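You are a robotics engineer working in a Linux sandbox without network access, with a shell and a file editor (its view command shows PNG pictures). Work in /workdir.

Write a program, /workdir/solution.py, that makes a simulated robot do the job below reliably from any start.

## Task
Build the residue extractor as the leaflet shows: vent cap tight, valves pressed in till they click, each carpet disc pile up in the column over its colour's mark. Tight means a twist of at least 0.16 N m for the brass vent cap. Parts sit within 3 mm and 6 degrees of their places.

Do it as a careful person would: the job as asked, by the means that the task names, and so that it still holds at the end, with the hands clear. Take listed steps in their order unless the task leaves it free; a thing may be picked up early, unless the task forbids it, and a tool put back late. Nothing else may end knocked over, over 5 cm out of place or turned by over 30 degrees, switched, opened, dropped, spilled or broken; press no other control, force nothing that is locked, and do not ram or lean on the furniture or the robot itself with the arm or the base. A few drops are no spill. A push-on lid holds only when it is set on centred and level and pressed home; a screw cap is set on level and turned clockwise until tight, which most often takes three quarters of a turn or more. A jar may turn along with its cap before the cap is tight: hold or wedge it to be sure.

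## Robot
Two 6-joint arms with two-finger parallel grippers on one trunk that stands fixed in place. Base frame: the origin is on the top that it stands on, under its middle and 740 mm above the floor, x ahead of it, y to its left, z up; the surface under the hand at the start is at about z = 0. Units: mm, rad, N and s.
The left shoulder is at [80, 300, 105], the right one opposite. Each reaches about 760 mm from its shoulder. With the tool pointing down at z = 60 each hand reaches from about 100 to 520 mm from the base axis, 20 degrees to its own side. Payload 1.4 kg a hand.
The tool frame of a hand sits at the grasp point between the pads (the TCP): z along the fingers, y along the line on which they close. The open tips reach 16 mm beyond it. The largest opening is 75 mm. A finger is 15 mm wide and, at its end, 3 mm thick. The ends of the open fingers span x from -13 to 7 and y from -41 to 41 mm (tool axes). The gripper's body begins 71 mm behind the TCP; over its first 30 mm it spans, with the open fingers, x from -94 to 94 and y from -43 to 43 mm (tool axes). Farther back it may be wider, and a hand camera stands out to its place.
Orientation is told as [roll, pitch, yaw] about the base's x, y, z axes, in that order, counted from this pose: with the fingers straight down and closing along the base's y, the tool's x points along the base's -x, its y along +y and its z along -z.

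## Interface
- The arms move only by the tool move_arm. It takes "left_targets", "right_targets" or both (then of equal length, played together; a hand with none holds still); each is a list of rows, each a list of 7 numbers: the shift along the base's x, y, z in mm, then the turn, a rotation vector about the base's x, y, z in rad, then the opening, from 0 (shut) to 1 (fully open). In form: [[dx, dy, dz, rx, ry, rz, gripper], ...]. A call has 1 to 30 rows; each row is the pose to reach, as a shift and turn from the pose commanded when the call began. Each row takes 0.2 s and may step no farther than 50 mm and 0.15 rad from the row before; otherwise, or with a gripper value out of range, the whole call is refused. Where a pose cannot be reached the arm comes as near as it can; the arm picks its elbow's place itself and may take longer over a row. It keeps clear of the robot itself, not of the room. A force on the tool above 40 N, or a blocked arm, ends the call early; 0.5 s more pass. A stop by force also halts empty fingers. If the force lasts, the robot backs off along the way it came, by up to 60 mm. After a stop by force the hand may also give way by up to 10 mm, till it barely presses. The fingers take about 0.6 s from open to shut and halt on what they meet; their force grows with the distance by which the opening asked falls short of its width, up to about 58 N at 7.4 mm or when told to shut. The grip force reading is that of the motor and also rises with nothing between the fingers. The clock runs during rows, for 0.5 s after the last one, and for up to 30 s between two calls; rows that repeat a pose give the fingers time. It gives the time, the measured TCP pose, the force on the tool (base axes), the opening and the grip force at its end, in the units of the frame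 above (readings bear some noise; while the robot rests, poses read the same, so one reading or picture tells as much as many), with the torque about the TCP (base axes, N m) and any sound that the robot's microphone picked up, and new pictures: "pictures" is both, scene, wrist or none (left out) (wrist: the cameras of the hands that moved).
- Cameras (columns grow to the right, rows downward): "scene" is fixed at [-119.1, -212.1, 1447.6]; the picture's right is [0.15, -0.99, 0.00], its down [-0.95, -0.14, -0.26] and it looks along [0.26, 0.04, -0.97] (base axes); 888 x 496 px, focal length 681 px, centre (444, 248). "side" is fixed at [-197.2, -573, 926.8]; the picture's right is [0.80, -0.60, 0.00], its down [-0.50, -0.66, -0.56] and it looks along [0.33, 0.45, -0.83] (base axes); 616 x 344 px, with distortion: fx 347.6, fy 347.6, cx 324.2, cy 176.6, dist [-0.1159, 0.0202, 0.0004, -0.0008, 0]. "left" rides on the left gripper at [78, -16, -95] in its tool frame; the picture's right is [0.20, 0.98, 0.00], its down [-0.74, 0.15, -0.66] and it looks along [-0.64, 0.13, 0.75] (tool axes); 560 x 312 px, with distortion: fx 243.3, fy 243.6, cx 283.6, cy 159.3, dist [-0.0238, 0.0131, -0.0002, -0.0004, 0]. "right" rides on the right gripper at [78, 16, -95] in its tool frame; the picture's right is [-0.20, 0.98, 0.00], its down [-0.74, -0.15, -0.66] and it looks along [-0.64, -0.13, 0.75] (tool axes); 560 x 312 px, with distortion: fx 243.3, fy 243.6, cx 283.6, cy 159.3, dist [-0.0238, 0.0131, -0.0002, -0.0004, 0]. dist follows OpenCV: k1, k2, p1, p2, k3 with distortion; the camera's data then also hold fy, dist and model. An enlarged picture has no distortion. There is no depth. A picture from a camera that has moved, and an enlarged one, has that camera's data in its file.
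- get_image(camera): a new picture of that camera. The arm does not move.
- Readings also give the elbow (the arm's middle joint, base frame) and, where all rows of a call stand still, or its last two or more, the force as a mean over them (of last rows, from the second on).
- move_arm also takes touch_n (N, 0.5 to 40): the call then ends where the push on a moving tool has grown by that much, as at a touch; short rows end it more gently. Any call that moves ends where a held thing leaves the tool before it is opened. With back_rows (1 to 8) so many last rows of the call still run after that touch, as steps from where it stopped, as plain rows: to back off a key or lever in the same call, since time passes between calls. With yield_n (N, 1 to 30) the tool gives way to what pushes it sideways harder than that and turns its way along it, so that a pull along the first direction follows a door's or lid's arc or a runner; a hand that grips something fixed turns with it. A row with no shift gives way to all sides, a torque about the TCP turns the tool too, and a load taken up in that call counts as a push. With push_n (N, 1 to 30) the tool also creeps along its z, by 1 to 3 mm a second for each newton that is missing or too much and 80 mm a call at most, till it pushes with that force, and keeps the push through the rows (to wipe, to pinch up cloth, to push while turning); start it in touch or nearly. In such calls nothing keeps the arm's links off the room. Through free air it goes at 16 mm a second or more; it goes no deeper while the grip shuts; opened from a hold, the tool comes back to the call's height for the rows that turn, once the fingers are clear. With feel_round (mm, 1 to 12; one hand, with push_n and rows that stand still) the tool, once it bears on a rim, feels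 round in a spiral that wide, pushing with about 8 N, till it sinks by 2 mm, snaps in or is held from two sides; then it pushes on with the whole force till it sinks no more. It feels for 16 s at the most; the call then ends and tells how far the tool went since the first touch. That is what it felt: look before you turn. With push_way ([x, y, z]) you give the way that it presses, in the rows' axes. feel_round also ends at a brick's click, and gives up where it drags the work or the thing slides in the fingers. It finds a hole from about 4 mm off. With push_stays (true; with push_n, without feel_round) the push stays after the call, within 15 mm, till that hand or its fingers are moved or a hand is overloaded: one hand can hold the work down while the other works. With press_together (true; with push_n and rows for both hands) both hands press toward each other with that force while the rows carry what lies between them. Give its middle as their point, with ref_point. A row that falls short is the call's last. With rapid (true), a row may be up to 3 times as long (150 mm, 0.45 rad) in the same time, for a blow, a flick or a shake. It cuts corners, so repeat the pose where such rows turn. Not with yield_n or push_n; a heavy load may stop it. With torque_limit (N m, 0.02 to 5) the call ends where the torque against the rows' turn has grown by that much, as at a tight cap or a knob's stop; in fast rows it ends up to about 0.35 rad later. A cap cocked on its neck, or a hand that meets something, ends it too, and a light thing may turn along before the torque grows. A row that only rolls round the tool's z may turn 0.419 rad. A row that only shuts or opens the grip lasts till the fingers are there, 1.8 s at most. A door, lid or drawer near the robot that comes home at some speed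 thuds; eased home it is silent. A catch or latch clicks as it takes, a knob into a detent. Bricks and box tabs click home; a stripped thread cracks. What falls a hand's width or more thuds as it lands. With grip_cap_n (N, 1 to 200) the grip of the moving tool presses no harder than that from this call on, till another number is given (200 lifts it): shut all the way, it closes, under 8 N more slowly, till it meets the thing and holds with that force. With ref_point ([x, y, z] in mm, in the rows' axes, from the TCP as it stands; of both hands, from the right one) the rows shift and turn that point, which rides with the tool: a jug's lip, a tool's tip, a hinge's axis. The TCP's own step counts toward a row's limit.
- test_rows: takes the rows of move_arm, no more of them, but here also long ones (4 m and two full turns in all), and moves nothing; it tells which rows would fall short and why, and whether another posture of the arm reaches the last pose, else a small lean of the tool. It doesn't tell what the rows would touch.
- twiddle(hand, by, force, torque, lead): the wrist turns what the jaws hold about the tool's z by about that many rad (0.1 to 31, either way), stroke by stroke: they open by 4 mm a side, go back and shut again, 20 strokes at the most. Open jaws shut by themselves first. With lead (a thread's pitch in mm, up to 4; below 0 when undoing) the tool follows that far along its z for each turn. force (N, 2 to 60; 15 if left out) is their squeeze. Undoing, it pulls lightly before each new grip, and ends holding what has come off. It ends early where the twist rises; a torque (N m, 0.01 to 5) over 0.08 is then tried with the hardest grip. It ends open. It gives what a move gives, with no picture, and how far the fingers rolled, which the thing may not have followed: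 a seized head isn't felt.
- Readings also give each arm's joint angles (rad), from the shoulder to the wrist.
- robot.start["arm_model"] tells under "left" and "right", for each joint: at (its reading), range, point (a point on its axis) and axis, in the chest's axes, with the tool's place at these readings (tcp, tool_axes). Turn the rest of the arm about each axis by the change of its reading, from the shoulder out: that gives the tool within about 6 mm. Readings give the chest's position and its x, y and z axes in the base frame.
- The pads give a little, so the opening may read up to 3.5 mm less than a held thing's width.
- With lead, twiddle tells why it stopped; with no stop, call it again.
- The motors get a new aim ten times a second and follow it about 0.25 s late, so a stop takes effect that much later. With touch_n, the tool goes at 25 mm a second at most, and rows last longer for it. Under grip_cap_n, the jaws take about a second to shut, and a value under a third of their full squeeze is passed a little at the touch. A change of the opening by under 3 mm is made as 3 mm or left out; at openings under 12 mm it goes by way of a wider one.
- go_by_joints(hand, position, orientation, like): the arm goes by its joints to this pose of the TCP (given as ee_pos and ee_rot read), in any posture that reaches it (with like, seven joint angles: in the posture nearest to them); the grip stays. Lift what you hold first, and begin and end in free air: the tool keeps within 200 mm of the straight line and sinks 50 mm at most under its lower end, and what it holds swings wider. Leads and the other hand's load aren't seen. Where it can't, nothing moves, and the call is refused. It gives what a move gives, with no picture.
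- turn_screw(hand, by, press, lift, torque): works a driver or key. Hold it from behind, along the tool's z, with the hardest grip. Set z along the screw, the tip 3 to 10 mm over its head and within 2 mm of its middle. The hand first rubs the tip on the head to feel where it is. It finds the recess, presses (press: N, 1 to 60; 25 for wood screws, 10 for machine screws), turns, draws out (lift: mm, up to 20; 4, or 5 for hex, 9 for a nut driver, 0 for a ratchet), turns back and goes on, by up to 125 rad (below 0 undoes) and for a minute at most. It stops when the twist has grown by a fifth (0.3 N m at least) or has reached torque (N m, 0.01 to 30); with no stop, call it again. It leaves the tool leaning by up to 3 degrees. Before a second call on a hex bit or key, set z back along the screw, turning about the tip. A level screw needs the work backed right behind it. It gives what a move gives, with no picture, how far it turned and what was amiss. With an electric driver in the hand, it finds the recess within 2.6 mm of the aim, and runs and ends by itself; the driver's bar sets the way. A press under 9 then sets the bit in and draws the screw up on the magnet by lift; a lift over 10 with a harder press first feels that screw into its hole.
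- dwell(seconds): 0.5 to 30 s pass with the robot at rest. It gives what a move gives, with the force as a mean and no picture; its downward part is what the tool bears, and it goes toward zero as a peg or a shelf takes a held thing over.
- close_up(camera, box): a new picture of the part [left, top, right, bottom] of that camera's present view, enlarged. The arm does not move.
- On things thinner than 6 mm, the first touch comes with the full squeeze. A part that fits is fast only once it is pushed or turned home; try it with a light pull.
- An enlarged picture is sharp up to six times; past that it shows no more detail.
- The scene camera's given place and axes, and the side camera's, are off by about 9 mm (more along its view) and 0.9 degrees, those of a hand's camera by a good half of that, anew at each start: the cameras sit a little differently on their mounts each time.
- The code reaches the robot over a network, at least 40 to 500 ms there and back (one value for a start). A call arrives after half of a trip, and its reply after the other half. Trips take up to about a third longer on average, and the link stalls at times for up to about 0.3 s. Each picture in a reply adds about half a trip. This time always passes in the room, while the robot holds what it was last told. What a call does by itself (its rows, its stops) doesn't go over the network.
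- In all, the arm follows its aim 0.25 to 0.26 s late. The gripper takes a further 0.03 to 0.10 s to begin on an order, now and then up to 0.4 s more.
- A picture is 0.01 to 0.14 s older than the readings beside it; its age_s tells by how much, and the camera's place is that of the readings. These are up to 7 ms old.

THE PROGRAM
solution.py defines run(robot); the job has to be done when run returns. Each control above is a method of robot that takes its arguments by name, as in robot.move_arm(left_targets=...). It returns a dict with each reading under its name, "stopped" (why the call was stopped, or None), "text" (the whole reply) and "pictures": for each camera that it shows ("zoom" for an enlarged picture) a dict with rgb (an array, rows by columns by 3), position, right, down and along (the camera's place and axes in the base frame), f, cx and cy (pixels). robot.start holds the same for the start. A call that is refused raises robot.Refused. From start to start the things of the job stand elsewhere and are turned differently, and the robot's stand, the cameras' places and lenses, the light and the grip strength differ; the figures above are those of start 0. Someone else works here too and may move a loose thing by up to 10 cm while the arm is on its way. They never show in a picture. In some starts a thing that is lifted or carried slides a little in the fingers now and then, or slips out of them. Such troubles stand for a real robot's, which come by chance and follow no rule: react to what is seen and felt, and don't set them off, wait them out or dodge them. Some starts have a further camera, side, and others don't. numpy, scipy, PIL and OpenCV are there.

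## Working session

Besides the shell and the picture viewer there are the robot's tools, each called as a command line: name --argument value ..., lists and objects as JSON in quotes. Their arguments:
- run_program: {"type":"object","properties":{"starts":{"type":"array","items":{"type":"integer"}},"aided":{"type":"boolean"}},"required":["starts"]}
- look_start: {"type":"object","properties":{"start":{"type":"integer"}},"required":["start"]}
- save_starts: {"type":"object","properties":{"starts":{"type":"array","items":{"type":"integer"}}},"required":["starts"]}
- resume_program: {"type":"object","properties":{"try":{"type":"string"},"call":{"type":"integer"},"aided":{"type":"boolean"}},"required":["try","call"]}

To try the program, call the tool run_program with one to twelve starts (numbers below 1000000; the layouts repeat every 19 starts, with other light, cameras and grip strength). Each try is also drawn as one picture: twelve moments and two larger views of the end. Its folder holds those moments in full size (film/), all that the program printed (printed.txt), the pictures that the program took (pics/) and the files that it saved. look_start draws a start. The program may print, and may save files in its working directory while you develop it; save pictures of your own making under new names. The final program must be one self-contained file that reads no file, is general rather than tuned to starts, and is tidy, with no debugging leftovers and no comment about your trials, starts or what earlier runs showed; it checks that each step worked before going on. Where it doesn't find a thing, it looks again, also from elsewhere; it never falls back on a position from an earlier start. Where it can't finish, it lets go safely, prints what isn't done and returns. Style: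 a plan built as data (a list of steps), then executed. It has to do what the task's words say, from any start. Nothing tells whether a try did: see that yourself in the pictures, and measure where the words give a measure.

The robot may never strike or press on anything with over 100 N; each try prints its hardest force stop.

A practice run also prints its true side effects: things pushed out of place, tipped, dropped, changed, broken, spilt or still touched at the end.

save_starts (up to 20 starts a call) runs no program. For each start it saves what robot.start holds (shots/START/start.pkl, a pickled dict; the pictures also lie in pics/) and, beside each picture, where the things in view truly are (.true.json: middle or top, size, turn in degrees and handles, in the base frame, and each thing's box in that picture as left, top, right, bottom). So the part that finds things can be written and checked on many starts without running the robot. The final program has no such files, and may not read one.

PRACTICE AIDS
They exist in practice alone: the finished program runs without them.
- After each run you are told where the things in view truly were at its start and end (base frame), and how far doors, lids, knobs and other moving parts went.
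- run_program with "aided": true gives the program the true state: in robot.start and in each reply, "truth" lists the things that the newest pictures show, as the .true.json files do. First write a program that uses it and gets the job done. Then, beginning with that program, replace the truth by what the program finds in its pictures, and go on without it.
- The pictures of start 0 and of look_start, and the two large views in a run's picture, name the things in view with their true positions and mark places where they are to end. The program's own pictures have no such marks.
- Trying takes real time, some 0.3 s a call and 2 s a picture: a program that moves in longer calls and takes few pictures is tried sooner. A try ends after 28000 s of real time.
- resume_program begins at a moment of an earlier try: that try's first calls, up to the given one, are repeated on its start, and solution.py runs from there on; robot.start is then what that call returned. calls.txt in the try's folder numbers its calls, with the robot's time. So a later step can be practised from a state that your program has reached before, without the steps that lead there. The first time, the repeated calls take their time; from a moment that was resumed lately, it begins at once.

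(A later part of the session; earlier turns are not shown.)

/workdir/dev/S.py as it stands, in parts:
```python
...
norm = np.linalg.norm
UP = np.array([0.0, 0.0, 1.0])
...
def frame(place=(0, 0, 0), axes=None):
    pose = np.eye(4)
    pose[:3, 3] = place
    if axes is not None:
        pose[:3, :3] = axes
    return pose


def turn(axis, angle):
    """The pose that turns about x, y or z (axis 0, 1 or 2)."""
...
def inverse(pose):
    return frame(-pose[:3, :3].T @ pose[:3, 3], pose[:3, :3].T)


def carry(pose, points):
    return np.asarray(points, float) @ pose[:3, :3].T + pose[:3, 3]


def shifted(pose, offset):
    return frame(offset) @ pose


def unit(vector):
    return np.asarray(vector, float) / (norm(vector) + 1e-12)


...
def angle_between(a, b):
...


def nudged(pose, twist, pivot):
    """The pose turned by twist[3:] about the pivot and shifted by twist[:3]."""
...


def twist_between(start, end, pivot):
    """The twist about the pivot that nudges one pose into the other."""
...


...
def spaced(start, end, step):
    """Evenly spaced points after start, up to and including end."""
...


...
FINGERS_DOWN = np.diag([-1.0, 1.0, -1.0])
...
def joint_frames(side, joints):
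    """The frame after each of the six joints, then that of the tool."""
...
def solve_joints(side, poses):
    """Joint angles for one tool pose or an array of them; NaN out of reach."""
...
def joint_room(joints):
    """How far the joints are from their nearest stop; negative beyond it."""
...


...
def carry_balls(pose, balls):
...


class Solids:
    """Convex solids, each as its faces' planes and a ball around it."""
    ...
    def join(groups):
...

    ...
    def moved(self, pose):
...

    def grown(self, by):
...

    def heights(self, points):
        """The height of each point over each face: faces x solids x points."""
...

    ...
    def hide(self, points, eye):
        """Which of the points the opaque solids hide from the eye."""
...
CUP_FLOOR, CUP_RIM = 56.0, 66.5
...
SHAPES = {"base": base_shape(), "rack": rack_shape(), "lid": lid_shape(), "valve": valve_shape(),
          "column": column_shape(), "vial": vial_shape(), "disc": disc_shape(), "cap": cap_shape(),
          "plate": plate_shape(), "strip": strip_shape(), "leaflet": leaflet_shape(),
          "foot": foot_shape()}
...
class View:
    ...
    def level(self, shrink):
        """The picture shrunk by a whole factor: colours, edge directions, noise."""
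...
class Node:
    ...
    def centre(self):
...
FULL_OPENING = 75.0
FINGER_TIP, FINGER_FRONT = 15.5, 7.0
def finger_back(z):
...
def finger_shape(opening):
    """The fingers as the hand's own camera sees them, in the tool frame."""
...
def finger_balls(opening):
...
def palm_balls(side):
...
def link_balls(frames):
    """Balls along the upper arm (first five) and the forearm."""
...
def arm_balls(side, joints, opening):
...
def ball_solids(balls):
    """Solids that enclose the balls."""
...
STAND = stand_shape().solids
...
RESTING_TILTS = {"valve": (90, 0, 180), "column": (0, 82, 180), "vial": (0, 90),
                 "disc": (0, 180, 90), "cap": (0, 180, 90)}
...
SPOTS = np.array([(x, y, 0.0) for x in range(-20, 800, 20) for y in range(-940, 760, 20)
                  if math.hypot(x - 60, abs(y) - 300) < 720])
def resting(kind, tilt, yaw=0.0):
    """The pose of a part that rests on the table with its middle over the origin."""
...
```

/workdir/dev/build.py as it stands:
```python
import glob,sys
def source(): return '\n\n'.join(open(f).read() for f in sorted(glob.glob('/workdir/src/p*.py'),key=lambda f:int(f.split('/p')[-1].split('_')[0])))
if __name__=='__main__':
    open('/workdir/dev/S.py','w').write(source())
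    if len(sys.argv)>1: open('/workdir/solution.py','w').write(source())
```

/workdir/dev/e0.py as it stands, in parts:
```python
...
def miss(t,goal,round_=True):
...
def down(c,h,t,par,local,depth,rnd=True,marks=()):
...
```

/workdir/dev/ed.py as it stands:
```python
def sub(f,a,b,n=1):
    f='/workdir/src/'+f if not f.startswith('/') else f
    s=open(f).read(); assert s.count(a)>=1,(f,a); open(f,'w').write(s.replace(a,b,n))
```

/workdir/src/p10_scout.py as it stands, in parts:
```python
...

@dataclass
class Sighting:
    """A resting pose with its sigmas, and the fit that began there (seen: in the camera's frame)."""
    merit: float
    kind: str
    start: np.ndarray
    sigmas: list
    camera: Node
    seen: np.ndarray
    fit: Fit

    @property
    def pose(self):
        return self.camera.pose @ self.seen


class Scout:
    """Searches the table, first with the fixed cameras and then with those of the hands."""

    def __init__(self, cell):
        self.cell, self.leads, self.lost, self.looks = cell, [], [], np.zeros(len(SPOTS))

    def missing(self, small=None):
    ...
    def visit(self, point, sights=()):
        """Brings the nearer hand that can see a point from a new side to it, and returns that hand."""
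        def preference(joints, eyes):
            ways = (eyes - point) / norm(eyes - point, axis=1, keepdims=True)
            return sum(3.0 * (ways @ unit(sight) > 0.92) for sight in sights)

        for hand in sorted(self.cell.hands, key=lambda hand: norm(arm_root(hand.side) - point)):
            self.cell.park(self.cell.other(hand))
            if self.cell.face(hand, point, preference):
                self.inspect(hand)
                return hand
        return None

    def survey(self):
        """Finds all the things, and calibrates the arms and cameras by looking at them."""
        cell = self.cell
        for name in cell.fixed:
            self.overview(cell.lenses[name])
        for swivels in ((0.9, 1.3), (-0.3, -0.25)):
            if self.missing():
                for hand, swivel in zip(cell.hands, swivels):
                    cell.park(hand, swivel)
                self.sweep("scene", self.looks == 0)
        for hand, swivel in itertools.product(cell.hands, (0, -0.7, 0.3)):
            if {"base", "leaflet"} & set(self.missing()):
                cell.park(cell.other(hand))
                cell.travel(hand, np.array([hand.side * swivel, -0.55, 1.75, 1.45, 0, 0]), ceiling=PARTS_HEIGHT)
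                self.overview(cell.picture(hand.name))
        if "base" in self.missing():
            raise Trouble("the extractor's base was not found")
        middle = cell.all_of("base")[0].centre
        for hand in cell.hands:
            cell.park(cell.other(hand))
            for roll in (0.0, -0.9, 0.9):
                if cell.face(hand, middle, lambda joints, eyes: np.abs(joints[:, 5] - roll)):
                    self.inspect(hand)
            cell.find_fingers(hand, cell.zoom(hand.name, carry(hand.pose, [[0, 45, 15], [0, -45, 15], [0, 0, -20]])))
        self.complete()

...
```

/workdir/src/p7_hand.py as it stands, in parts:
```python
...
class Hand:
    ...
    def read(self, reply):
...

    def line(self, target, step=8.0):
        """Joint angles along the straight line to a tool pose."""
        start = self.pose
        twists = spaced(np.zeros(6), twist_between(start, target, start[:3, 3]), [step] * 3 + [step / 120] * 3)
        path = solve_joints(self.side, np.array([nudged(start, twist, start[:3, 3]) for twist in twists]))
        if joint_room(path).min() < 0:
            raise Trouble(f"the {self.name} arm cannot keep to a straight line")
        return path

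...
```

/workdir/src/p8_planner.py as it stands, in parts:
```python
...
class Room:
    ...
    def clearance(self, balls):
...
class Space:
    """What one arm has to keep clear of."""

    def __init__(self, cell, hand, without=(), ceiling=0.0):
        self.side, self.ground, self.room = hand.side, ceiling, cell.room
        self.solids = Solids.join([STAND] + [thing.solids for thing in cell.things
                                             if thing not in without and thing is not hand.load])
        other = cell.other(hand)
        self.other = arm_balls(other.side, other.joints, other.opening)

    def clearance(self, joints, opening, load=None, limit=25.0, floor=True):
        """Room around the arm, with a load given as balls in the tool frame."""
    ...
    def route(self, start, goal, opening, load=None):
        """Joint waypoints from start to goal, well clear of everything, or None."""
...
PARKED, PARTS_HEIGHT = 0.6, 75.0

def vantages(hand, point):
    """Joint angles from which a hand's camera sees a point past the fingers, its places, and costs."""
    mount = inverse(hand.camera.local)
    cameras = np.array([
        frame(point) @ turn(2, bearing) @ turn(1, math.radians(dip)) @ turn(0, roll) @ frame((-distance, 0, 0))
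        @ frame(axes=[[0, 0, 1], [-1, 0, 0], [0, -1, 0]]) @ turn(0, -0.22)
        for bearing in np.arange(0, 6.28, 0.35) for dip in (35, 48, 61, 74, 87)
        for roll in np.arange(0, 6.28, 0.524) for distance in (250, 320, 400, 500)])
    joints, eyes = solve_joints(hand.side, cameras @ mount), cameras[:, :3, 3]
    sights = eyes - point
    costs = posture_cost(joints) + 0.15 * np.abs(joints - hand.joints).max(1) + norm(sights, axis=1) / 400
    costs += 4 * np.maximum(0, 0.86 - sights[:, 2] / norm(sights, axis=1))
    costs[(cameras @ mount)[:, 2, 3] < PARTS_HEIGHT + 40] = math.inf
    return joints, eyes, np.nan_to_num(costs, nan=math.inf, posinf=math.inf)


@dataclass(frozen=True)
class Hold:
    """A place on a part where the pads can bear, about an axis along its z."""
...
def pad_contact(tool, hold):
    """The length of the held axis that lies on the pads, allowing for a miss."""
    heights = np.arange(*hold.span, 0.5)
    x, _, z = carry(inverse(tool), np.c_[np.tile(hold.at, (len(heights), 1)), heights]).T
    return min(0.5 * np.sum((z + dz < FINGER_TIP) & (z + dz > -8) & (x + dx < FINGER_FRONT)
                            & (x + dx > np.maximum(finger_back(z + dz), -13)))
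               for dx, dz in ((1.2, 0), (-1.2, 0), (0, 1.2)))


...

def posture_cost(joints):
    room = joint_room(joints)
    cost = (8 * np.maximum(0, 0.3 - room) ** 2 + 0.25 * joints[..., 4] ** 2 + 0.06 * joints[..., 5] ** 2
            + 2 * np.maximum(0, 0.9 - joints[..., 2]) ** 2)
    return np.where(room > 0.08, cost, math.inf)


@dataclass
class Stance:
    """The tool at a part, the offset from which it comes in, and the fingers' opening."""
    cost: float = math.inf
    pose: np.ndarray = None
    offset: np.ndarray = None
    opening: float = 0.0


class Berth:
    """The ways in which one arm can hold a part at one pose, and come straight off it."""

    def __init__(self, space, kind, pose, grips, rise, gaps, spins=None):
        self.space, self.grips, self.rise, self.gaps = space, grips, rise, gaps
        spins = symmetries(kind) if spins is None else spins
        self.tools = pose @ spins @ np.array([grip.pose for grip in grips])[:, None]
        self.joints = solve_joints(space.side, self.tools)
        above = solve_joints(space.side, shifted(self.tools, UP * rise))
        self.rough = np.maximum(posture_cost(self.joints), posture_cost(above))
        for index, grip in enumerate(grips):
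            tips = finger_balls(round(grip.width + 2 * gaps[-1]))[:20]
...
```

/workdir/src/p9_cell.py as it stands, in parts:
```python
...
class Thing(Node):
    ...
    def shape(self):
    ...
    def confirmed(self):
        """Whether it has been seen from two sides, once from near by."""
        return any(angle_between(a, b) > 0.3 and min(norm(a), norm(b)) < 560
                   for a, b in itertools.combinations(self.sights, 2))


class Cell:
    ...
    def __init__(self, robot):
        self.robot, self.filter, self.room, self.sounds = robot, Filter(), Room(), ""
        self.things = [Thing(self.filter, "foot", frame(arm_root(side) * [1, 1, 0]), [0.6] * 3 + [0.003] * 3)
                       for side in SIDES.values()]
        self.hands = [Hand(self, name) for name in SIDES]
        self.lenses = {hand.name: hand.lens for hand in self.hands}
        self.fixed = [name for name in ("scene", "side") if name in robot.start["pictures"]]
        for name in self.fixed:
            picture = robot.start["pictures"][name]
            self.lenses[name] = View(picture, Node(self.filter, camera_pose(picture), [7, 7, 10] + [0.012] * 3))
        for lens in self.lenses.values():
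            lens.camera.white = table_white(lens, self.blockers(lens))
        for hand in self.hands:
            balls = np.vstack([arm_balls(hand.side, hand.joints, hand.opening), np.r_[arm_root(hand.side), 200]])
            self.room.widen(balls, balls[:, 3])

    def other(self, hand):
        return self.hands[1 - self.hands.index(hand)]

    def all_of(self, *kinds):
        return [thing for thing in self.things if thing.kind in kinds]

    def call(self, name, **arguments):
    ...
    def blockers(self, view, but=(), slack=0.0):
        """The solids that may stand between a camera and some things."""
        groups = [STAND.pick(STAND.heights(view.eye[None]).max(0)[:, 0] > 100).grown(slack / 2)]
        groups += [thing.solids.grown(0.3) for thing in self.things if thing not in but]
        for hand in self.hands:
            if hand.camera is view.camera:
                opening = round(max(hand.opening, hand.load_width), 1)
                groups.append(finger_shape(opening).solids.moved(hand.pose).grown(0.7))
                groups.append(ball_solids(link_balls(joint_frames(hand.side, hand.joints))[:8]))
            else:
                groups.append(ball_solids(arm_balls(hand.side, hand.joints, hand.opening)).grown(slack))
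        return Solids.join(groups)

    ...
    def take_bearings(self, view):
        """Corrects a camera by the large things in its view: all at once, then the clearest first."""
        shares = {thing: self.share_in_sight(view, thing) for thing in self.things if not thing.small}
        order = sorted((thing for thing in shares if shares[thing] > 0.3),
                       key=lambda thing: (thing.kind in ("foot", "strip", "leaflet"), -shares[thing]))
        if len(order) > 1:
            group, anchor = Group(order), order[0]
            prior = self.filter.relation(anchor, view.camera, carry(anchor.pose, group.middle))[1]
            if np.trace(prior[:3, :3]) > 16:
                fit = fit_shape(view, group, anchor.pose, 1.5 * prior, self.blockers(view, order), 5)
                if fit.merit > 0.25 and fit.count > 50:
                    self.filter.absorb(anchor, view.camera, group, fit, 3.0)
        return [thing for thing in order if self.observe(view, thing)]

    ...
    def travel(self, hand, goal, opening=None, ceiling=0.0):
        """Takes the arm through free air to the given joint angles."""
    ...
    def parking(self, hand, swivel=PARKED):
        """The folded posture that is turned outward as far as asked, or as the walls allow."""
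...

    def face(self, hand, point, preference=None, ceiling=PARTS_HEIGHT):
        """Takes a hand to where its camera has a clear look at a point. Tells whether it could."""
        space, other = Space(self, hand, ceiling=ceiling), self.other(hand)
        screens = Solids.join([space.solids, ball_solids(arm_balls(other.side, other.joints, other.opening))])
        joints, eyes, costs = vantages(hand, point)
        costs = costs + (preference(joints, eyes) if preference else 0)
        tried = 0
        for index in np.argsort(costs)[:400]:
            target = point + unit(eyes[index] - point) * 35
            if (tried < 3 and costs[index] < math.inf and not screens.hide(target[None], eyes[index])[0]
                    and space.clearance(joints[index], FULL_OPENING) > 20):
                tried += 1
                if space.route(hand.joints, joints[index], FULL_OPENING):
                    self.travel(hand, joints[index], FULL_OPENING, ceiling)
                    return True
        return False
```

```bash
cd /workdir/dev; python - <<'E'
from ed import sub
import re
f='/workdir/src/p8_planner.py'; s=open(f).read()
s=s[:s.index('@dataclass(frozen=True)\nclass Hold')].rstrip()+'\n'
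s=s.replace('''    """What one arm has to keep clear of."""

    def __init__(self, cell, hand, without=(), ceiling=0.0):''','''    """What one arm has to keep clear of, with the other arm as it stands or in given postures."""

    def __init__(self, cell, hand, without=(), ceiling=0.0, postures=()):''')
s=s.replace('''        self.other = arm_balls(other.side, other.joints, other.opening)
''','''        self.other = np.vstack([arm_balls(other.side, joints, other.opening) for joints in postures or [other.joints]])
''')
a=s.index('def vantages')
s=s[:a]+'''def posture_cost(joints):
    room = joint_room(joints)
    cost = (8 * np.maximum(0, 0.3 - room) ** 2 + 0.25 * joints[..., 4] ** 2 + 0.06 * joints[..., 5] ** 2
            + 2 * np.maximum(0, 0.9 - joints[..., 2]) ** 2)
    return np.where(room > 0.08, cost, math.inf)


VIEWPOINTS = np.array([
    turn(2, bearing) @ turn(1, math.radians(dip)) @ turn(0, roll) @ frame((-distance, 0, 0))
    @ frame(axes=[[0, 0, 1], [-1, 0, 0], [0, -1, 0]]) @ turn(0, -0.22)
    for bearing in np.arange(0, 6.28, 0.35) for dip in (23, 35, 48, 61, 74, 87)
    for roll in np.arange(0, 6.28, 0.524) for distance in (250, 320, 400, 500)])


def vantages(hand, point):
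    """Joint angles from which a hand's camera sees a point past the fingers, its places, and costs."""
    tools = shifted(VIEWPOINTS, point) @ inverse(hand.camera.local)
    joints, sights = solve_joints(hand.side, tools), VIEWPOINTS[:, :3, 3]
    costs = posture_cost(joints) + 0.15 * np.abs(joints - hand.joints).max(1) + norm(sights, axis=1) / 400
    costs[tools[:, 2, 3] < PARTS_HEIGHT + 40] = math.inf
    return joints, point + sights, np.nan_to_num(costs, nan=math.inf, posinf=math.inf)


def from_above(joints, ways):
    """A preference for vantages that look down steeply."""
    return 4 * np.maximum(0, 0.86 - ways[:, 2])
'''
open(f,'w').write(s)

sub('p9_cell.py','''    @property
    def confirmed(self):''','''    @property
    def held(self):
        return isinstance(self.parent, Wrist)

    @property
    def confirmed(self):''')
sub('p9_cell.py','''        """Whether it has been seen from two sides, once from near by."""
        return any(angle_between(a, b) > 0.3 and min(norm(a), norm(b)) < 560
                   for a, b in itertools.combinations(self.sights, 2))''','''        """Whether it was put where it is, or has been seen from two sides, once from near by."""
        return bool(self.parent) or any(angle_between(a, b) > 0.3 and min(norm(a), norm(b)) < 560
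                                        for a, b in itertools.combinations(self.sights, 2))''')
sub('p9_cell.py','''            if hand.camera is view.camera:
                opening = round(max(hand.opening, hand.load_width), 1)
                groups.append(finger_shape(opening).solids.moved(hand.pose).grown(0.7))
                groups.append(ball_solids(link_balls(joint_frames(hand.side, hand.joints))[:8]))
            else:
                groups.append(ball_solids(arm_balls(hand.side, hand.joints, hand.opening)).grown(slack))
''','''            fingers = finger_shape(round(max(hand.opening, hand.load_width), 1)).solids.moved(hand.pose)
            frames = joint_frames(hand.side, hand.joints)
            if hand.camera is view.camera:
                groups += [fingers.grown(0.7), ball_solids(link_balls(frames)[:8])]
            else:
                body = np.vstack([link_balls(frames), carry_balls(hand.pose, palm_balls(hand.side))])
                groups += [fingers.grown(1 + slack), ball_solids(body).grown(slack)]
''')
sub('p9_cell.py','''for thing in self.things if not thing.small}''','''for thing in self.things
                  if not thing.small and not thing.held}''')
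f='/workdir/src/p9_cell.py'; s=open(f).read()
s=s[:s.index('    def face(')]+'''    def face(self, hand, targets, preference=from_above, postures=()):
        """Takes a hand to where its camera sees most of some points, and tells whether it could."""
        space, point = Space(self, hand, ceiling=PARTS_HEIGHT, postures=postures), targets.mean(0)
        screens = self.blockers(hand.lens, [thing for thing in self.things if thing.small])
        joints, eyes, costs = vantages(hand, point)
        costs = costs + preference(joints, (eyes - point) / norm(eyes - point, axis=1, keepdims=True))
        found = []
        for index in np.argsort(costs)[:400]:
            if costs[index] == math.inf or len(found) > 2 and costs[index] > sorted(found)[2][0]:
                break
            hidden = screens.hide(targets + unit(eyes[index] - point) * 3, eyes[index]).mean()
            if hidden < 0.7 and space.clearance(joints[index], FULL_OPENING) > 20:
                found.append((costs[index] + 3 * hidden, index))
        for _, index in sorted(found)[:3]:
            if Space(self, hand, ceiling=PARTS_HEIGHT).route(hand.joints, joints[index], FULL_OPENING):
                self.travel(hand, joints[index], FULL_OPENING, PARTS_HEIGHT)
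                return True
        return False
'''
s=s.replace('''        screens = self.blockers(hand.lens, [thing for thing in self.things if thing.small])
''','''        screens = Solids.join([STAND, self.other(hand).solids] + [thing.solids for thing in self.things if not thing.small])
''').replace('''        for hand in self.hands:
            fingers = finger_shape(round(max(hand.opening, hand.load_width), 1)).solids.moved(hand.pose)
            frames = joint_frames(hand.side, hand.joints)
            if hand.camera is view.camera:
                groups += [fingers.grown(0.7), ball_solids(link_balls(frames)[:8])]
            else:
                body = np.vstack([link_balls(frames), carry_balls(hand.pose, palm_balls(hand.side))])
                groups += [fingers.grown(1 + slack), ball_solids(body).grown(slack)]
''','''        for hand in self.hands:
            if hand.camera is view.camera:
                groups += [hand.fingers, ball_solids(link_balls(joint_frames(hand.side, hand.joints))[:8])]
            else:
                groups.append(hand.solids.grown(slack))
''')
open(f,'w').write(s)
sub('p7_hand.py','''    @property
    def sag(self):''','''    @property
    def fingers(self):
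        return finger_shape(round(max(self.opening, self.load_width), 1)).solids.moved(self.pose).grown(0.7)

    @property
    def solids(self):
        balls = [link_balls(joint_frames(self.side, self.joints)), carry_balls(self.pose, palm_balls(self.side))]
        return Solids.join([self.fingers, ball_solids(np.vstack(balls))])

    @property
    def sag(self):''')
sub('p7_hand.py','''    def line(self, target, step=8.0):
        """Joint angles along the straight line to a tool pose."""
        start = self.pose
        twists = spaced(np.zeros(6), twist_between(start, target, start[:3, 3]), [step] * 3 + [step / 120] * 3)
        path = solve_joints(self.side, np.array([nudged(start, twist, start[:3, 3]) for twist in twists]))
''','''    def line(self, *targets, step=8.0):
        """Joint angles along straight lines through tool poses."""
        poses = []
        for start, end in zip([self.pose, *targets], targets):
            twists = spaced(np.zeros(6), twist_between(start, end, start[:3, 3]), [step] * 3 + [step / 120] * 3)
            poses += [nudged(start, twist, start[:3, 3]) for twist in twists]
        path = solve_joints(self.side, np.array(poses))
''')
sub('p10_scout.py','''        def preference(joints, eyes):
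            ways = (eyes - point) / norm(eyes - point, axis=1, keepdims=True)
            return sum(3.0 * (ways @ unit(sight) > 0.92) for sight in sights)
''','''        def preference(joints, ways):
            return from_above(joints, ways) + sum(3.0 * (ways @ unit(sight) > 0.92) for sight in sights)
''')
sub('p10_scout.py','self.cell.face(hand, point, preference)','self.cell.face(hand, around(point), preference)')
sub('p10_scout.py','''cell.face(hand, middle, lambda joints, eyes: np.abs(joints[:, 5] - roll))''','''cell.face(hand, around(middle),
                             lambda joints, ways: from_above(joints, ways) + np.abs(joints[:, 5] - roll))''')
sub('p10_scout.py','''@dataclass
class Sighting:''','''def around(point):
    """Points over a place, which a camera has to see to look at it."""
    return point + np.array([(0, 0, 25), (14, 0, 10), (-14, 0, 10), (0, 14, 10), (0, -14, 10)])


@dataclass
class Sighting:''')
E
cat > /workdir/src/p11_carry.py <<'E'
# ------------------------------------------------------ planning grips and carries

@dataclass(frozen=True)
class Hold:
    """A place on a part's axis where the pads can bear, and how the tool may lean there."""
    width: float
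    span: tuple
    heights: tuple
    leans: range
    depths: tuple = (12.5, 9.0)
    spin: float = 0.0
    cost: float = 0.0


HOLDS = {
    "cap": [Hold(27.4, (0, 15), (10,), range(-56, 180, 8))],
    "vial": [Hold(22, (0, 56), (50, 45), range(-56, 100, 8))],
    "valve": [Hold(19, (11, 34), (27, 23), range(-96, 140, 8))],
    "column": [Hold(28.8, (54.6, CUP_RIM), (60.5,), range(-96, 140, 8))],
    "disc": [Hold(19.5, (0, 13), (10, 7), range(-176, 180, 8), (13.5, 11.5))],
    "rack": [Hold(5.6, (30, 61.7), (53,), range(-32, 48, 8), (9.0,), spin=np.pi / 2),
             Hold(26.8, (30, 61.7), (53,), range(-32, 48, 8), (9.0,), cost=0.6)],
    "lid": [Hold(27.6, (13.5, 27.7), (22, 24), range(-32, 48, 8), (12.5, 10.5))],
}
STEADY_TILTS = {"valve": (90,), "column": (82,), "vial": (0,), "disc": (0, 90), "cap": (0, 90)}
CARRY_COST, MOST_CARRIES, LIFT = 1.5, 3, 40.0


@dataclass
class Grip:
    """The tool's pose in the frame of the part that it holds, at a height on the part's axis."""
    pose: np.ndarray
    width: float
    height: float
    cost: float = 0.0

    @property
    def lean(self):
        return angle_between(self.pose[:3, 2], -UP)


def pad_contact(tool, hold):
    """The length of the held axis that lies on the pads, allowing for a miss."""
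    x, _, z = carry(inverse(tool), np.outer(np.arange(*hold.span, 0.5), UP)).T
    return min(0.5 * np.sum((z + dz < FINGER_TIP) & (z + dz > -8) & (x + dx < FINGER_FRONT)
                            & (x + dx > np.maximum(finger_back(z + dz), -13)))
               for dx, dz in ((1.2, 0), (-1.2, 0), (0, 1.2)))


@lru_cache(maxsize=None)
def grips_of(kind):
    grips, solids = [], SHAPES[kind].solids
    for hold in HOLDS[kind]:
        for height, lean, depth in itertools.product(hold.heights, hold.leans, hold.depths):
            pad = (max(-3, (FINGER_FRONT + finger_back(depth)) / 2), 0, depth)
            tool = (frame(UP * height) @ turn(2, hold.spin) @ turn(1, -math.radians(lean))
                    @ frame(axes=FINGERS_DOWN) @ inverse(frame(pad)))
            body = np.vstack([finger_balls(round(hold.width + 8)), palm_balls(1), palm_balls(-1)])
            contact = pad_contact(tool, hold)
            if contact >= 3.5 and solids.clearance(carry_balls(tool, body)) > 1:
                grips.append(Grip(tool, hold.width, height, hold.cost + 0.08 * max(0, 12 - contact)))
    return grips


def equivalents(kind, pose):
    """The poses in which a part fills the same place; of a lying one, some have their y level."""
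    if kind not in RESTING_TILTS:
        return pose @ np.array([turn(2, 0), turn(2, np.pi)])
    if abs(pose[2, 2]) < 0.97:
        pose = pose @ turn(2, math.atan2(pose[2, 1], pose[2, 0]))
    spins = range(0, 360, 15) if abs(pose[2, 2]) > 0.5 else (0, 15, 165, 180, 195, 345)
    return pose @ np.array([turn(2, math.radians(spin)) for spin in spins])


@dataclass
class Stance:
    """The tool at a part, the height from which it comes down, and the fingers' opening."""
    cost: float = math.inf
    tool: np.ndarray = None
    part: np.ndarray = None
    rise: float = 0.0
    opening: float = 0.0

    @property
    def above(self):
        return shifted(self.tool, UP * self.rise)


class Berth:
    """The ways in which one arm can hold a part at a place, and come straight up off it.

    The place is a list of poses, any of which will do at its price. The cost
    of a grip is a lower bound until its stance has been worked out.
    """

    def __init__(self, space, grips, poses, prices=0.0, rise=LIFT, gaps=(8.0, 4.0)):
        self.space, self.grips, self.poses, self.rise, self.gaps = space, grips, poses, rise, gaps
        self.tools = poses @ np.array([grip.pose for grip in grips])[:, None]
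        joints, above = (solve_joints(space.side, shifted(self.tools, UP * height)) for height in (0, rise))
        self.rough = np.maximum(posture_cost(joints), posture_cost(above)) + prices
        tips = finger_balls(round(grips[-1].width + 2 * gaps[-1]))[:20] + [0, 0, 0, 0.8]
        balls = np.vstack([tips, palm_balls(space.side) + [0, 0, 0, 2]])
        lowest = (self.tools[..., 2, :3] @ balls[:, :3].T - balls[:, 3]).min(-1) + self.tools[..., 2, 3]
        self.rough[(lowest < 0) | (np.abs(above - joints).max(-1) > 1.0)] = math.inf
        self.costs, self.stances = self.rough.min(1), {}

    def stance(self, index):
        if index not in self.stances:
            best = Stance()
            for pose in np.argsort(self.rough[index])[:40]:
                for rank, gap in enumerate(self.gaps):
                    cost = self.rough[index, pose] + 0.5 * rank
                    if cost < best.cost - 0.15:
                        stance = Stance(cost, self.tools[index, pose], self.poses[pose], self.rise,
                                        self.grips[index].width + 2 * gap)
                        stance.cost += 3.0 * crowding(self.space, stance)
                        best = stance if stance.cost < best.cost else best
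            self.stances[index], self.costs[index] = best, best.cost
        return self.stances[index]

    def ban(self, index):
        self.stances[index], self.costs[index] = Stance(), math.inf


def crowding(space, stance, least=0.8):
    """From 0 with ample room around the way down to 1 with none; infinite if it is blocked."""
    room = 9.0
    for height in (0, *spaced([0], [stance.rise], 12)[:, 0]):
        joints = solve_joints(space.side, shifted(stance.tool, UP * height))
        if joint_room(joints) < 0:
            return math.inf
        room = space.clearance(joints, stance.opening, limit=room, floor=False)
        if room < least:
            return math.inf
    return (1 - room / 9) ** 2


def free_spots(cell, kind, count=10, away=()):
    """Places on the bare table, among the known things, at which a part can be set down."""
    solids = Solids.join([STAND] + [thing.solids for thing in cell.things if not thing.held])
    spots = SPOTS[norm(SPOTS - [280, 0, 0], axis=1) < 560]
    room = np.min([solids.heights(spots + UP * z).max(0).min(0) for z in (4, 40)], axis=0) - SHAPES[kind].radius
    known = ConvexHull([thing.centre[:2] for thing in cell.things]).equations
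    outside = np.maximum(0, (spots[:, :2] @ known[:, :2].T + known[:, 2]).max(1))
    costs = np.abs(spots - [280, 0, 0]) @ [1 / 300, 1 / 250, 0] - np.minimum(room, 50) / 25 + outside / 40
    costs[(room < 10) | (outside > 90)] = math.inf
    for point in away:
        costs[norm(spots[:, :2] - point[:2], axis=1) < 90 + SHAPES[kind].radius] = math.inf
    found = []
    while len(found) < count and costs.min() < math.inf:
        found.append(spots[np.argmin(costs)])
        costs[norm(spots - found[-1], axis=1) < 70] = math.inf
    return found


def shelf(kind, spot, tilt, yaw):
    """A pose in which a part stays on the table, and the poses and prices for letting go of it."""
    leans = (0, -5, 5, -10, 10) if tilt else (0, -6, 6) if kind in ("disc", "cap") else (0,)
    poses = [equivalents(kind, shifted(resting(kind, tilt + lean, yaw), spot)) for lean in leans]
    if not tilt and len(leans) > 1:
        poses = [poses[0]]
    prices = np.concatenate([np.full(len(group), abs(lean) / 12 + (0.6 * (kind in ("disc", "cap") and tilt > 0)))
                             for lean, group in zip(leans, poses)])
    return poses[0], np.vstack(poses), prices


def shelves(cell, kind, away=()):
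    return [shelf(kind, spot, tilt, yaw) for spot in free_spots(cell, kind, away=away)
            for tilt in STEADY_TILTS.get(kind, (0,))
            for yaw in (np.arange(8) * np.pi / 4 if tilt else [0] if kind in RESTING_TILTS else np.arange(6) * np.pi / 6)]


@dataclass
class Carry:
    """One hand's trip with a part, which ends at its goal or, short of that, on the table."""
    hand: Hand
    thing: Thing
    grip: Grip
    take: Stance
    put: Stance
    final: bool


class Relay:
    """Finds how the hands get one of some like parts to a goal, if need be by way of the table.

    The goal makes berths of a space and the grips; without one, any free place will do.
    """

    def __init__(self, cell, things, goal=None, away=()):
        self.cell, self.things, self.goal, self.away = cell, things, goal, away
        self.kind, self.grips = things[0].kind, grips_of(things[0].kind)
        self.spaces = [self.space(hand, things if len(things) == 1 else ()) for hand in cell.hands]
        self.takes = [[Berth(self.space(hand, [thing]), self.grips, equivalents(self.kind, thing.pose))
                       for thing in things] for hand in cell.hands]
        self.puts = [[goal(space, self.grips)] if goal else [] for space in self.spaces]

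    def space(self, hand, without):
        return Space(self.cell, hand, without, postures=[self.cell.parking(self.cell.other(hand))])

    def first_carry(self):
        cost, carry_ = self.search() if self.goal else (math.inf, None)
        if cost > CARRY_COST + 3.5:
            for rests, poses, prices in shelves(self.cell, self.kind, self.away):
                for space, takes, puts in zip(self.spaces, self.takes, self.puts):
                    takes.append(Berth(space, self.grips, rests))
                    puts.append(Berth(space, self.grips, poses, prices, gaps=(6.0, 3.0)))
            cost, carry_ = self.search()
        return carry_

    def cheapest(self):
        """The cheapest legs by the costs known so far, each as hand, grip and two berths."""
        takes, puts = (np.array([[berth.costs for berth in row] for row in rows]) for rows in (self.takes, self.puts))
        sources, goals = len(self.things), 1 if self.goal else puts.shape[1]
        reached = np.r_[np.zeros(sources), np.full(takes.shape[1] - sources, math.inf)]
        trail = []
        for _ in range(MOST_CARRIES if self.goal else 1):
            held = reached[:, None] + takes
            total = held.min(1, keepdims=True) + puts + [grip.cost + CARRY_COST for grip in self.grips]
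            reached = np.r_[np.full(sources, math.inf), total.min((0, 2))[goals:]]
            trail.append((held, total))
        del trail[1 + int(np.argmin([total[:, :goals].min() for _, total in trail])):]
        place = int(np.argmin(trail[-1][1].min((0, 2))[:goals]))
        cost, legs = trail[-1][1][:, place].min(), []
        for held, total in reversed(trail) if cost < math.inf else ():
            hand, grip = np.unravel_index(np.argmin(total[:, place]), total[:, place].shape)
            origin = int(np.argmin(held[hand, :, grip]))
            legs.insert(0, (hand, grip, self.takes[hand][origin], self.puts[hand][place]))
            place = origin - sources + goals
        return cost, legs

    def search(self):
        """The cost of the best relay that holds up to a closer check, and its first carry."""
        best, detours = (math.inf, None), 0
        for _ in range(1500):
            bound, legs = self.cheapest() if self.puts[0] else (math.inf, [])
            cost = sum(CARRY_COST + self.grips[grip].cost + take.stance(grip).cost + put.stance(grip).cost
                       for _, grip, take, put in legs) if legs else math.inf
            best = min(best, (cost, legs), key=lambda item: item[0])
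            if best[0] > bound + 0.3:
                continue
            if not best[1] or detours > 10:
                break
            hand, grip, take, put = best[1][0]
            carry_ = Carry(self.cell.hands[hand], self.things[self.takes[hand].index(take)], self.grips[grip],
                           take.stance(grip), put.stance(grip), bool(self.goal) and len(best[1]) == 1)
            blocked = self.blocked_berth(carry_, take, put)
            if not blocked:
                return best[0], carry_
            blocked.ban(grip)
            best, detours = (math.inf, None), detours + 1
        return math.inf, None

    def blocked_berth(self, carry_, take, put):
        """The berth, if any, to which there is no path through the air."""
        hand, load = carry_.hand, carry_balls(inverse(carry_.grip.pose), carry_.thing.shape.balls)
        start, end = (solve_joints(hand.side, stance.above) for stance in (carry_.take, carry_.put))
        if self.space(hand, ()).route(hand.joints, start, max(hand.opening, carry_.take.opening)) is None:
            return take
        return put if take.space.route(start, end, carry_.grip.width, load) is None else None
E
python build.py; python -c "import S"
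```

```text
(no output)
```

```bash
cd /workdir/dev; cat /tmp/rep_*.txt | python -c "
import sys,re,collections,numpy as np
D=collections.defaultdict(list)
for l in sys.stdin:
    m=re.search(r'(fit|NOFIT) \w+ (\w+) m ([-\d.]+)/([-\d.]+).* ([\d.]+)px',l)
    if m and (float(m[5])>.8): D[m[2]].append(max(float(m[3]),float(m[4])))
for k,v in D.items(): print(k,len(v),np.percentile(v,[3,10,25,50,75,95]).round(2))
"
```

```text
rack 34 [0.06 0.45 0.65 0.68 0.72 0.8 ]
base 88 [0.49 0.54 0.57 0.62 0.65 0.7 ]
column 66 [0.52 0.6  0.62 0.64 0.69 0.72]
valve 68 [0.45 0.52 0.6  0.64 0.71 0.8 ]
strip 68 [0.6  0.64 0.65 0.7  0.76 0.84]
vial 78 [0.05 0.16 0.49 0.55 0.62 0.67]
plate 38 [0.5  0.59 0.65 0.71 0.76 0.81]
foot 50 [0.86 0.9  0.93 0.95 0.97 0.98]
disc 111 [0.38 0.48 0.54 0.61 0.67 0.74]
cap 15 [0.3  0.43 0.6  0.64 0.71 0.75]
lid 28 [0.58 0.61 0.66 0.69 0.74 0.77]
leaflet 18 [0.8  0.84 0.87 0.88 0.92 0.94]
```

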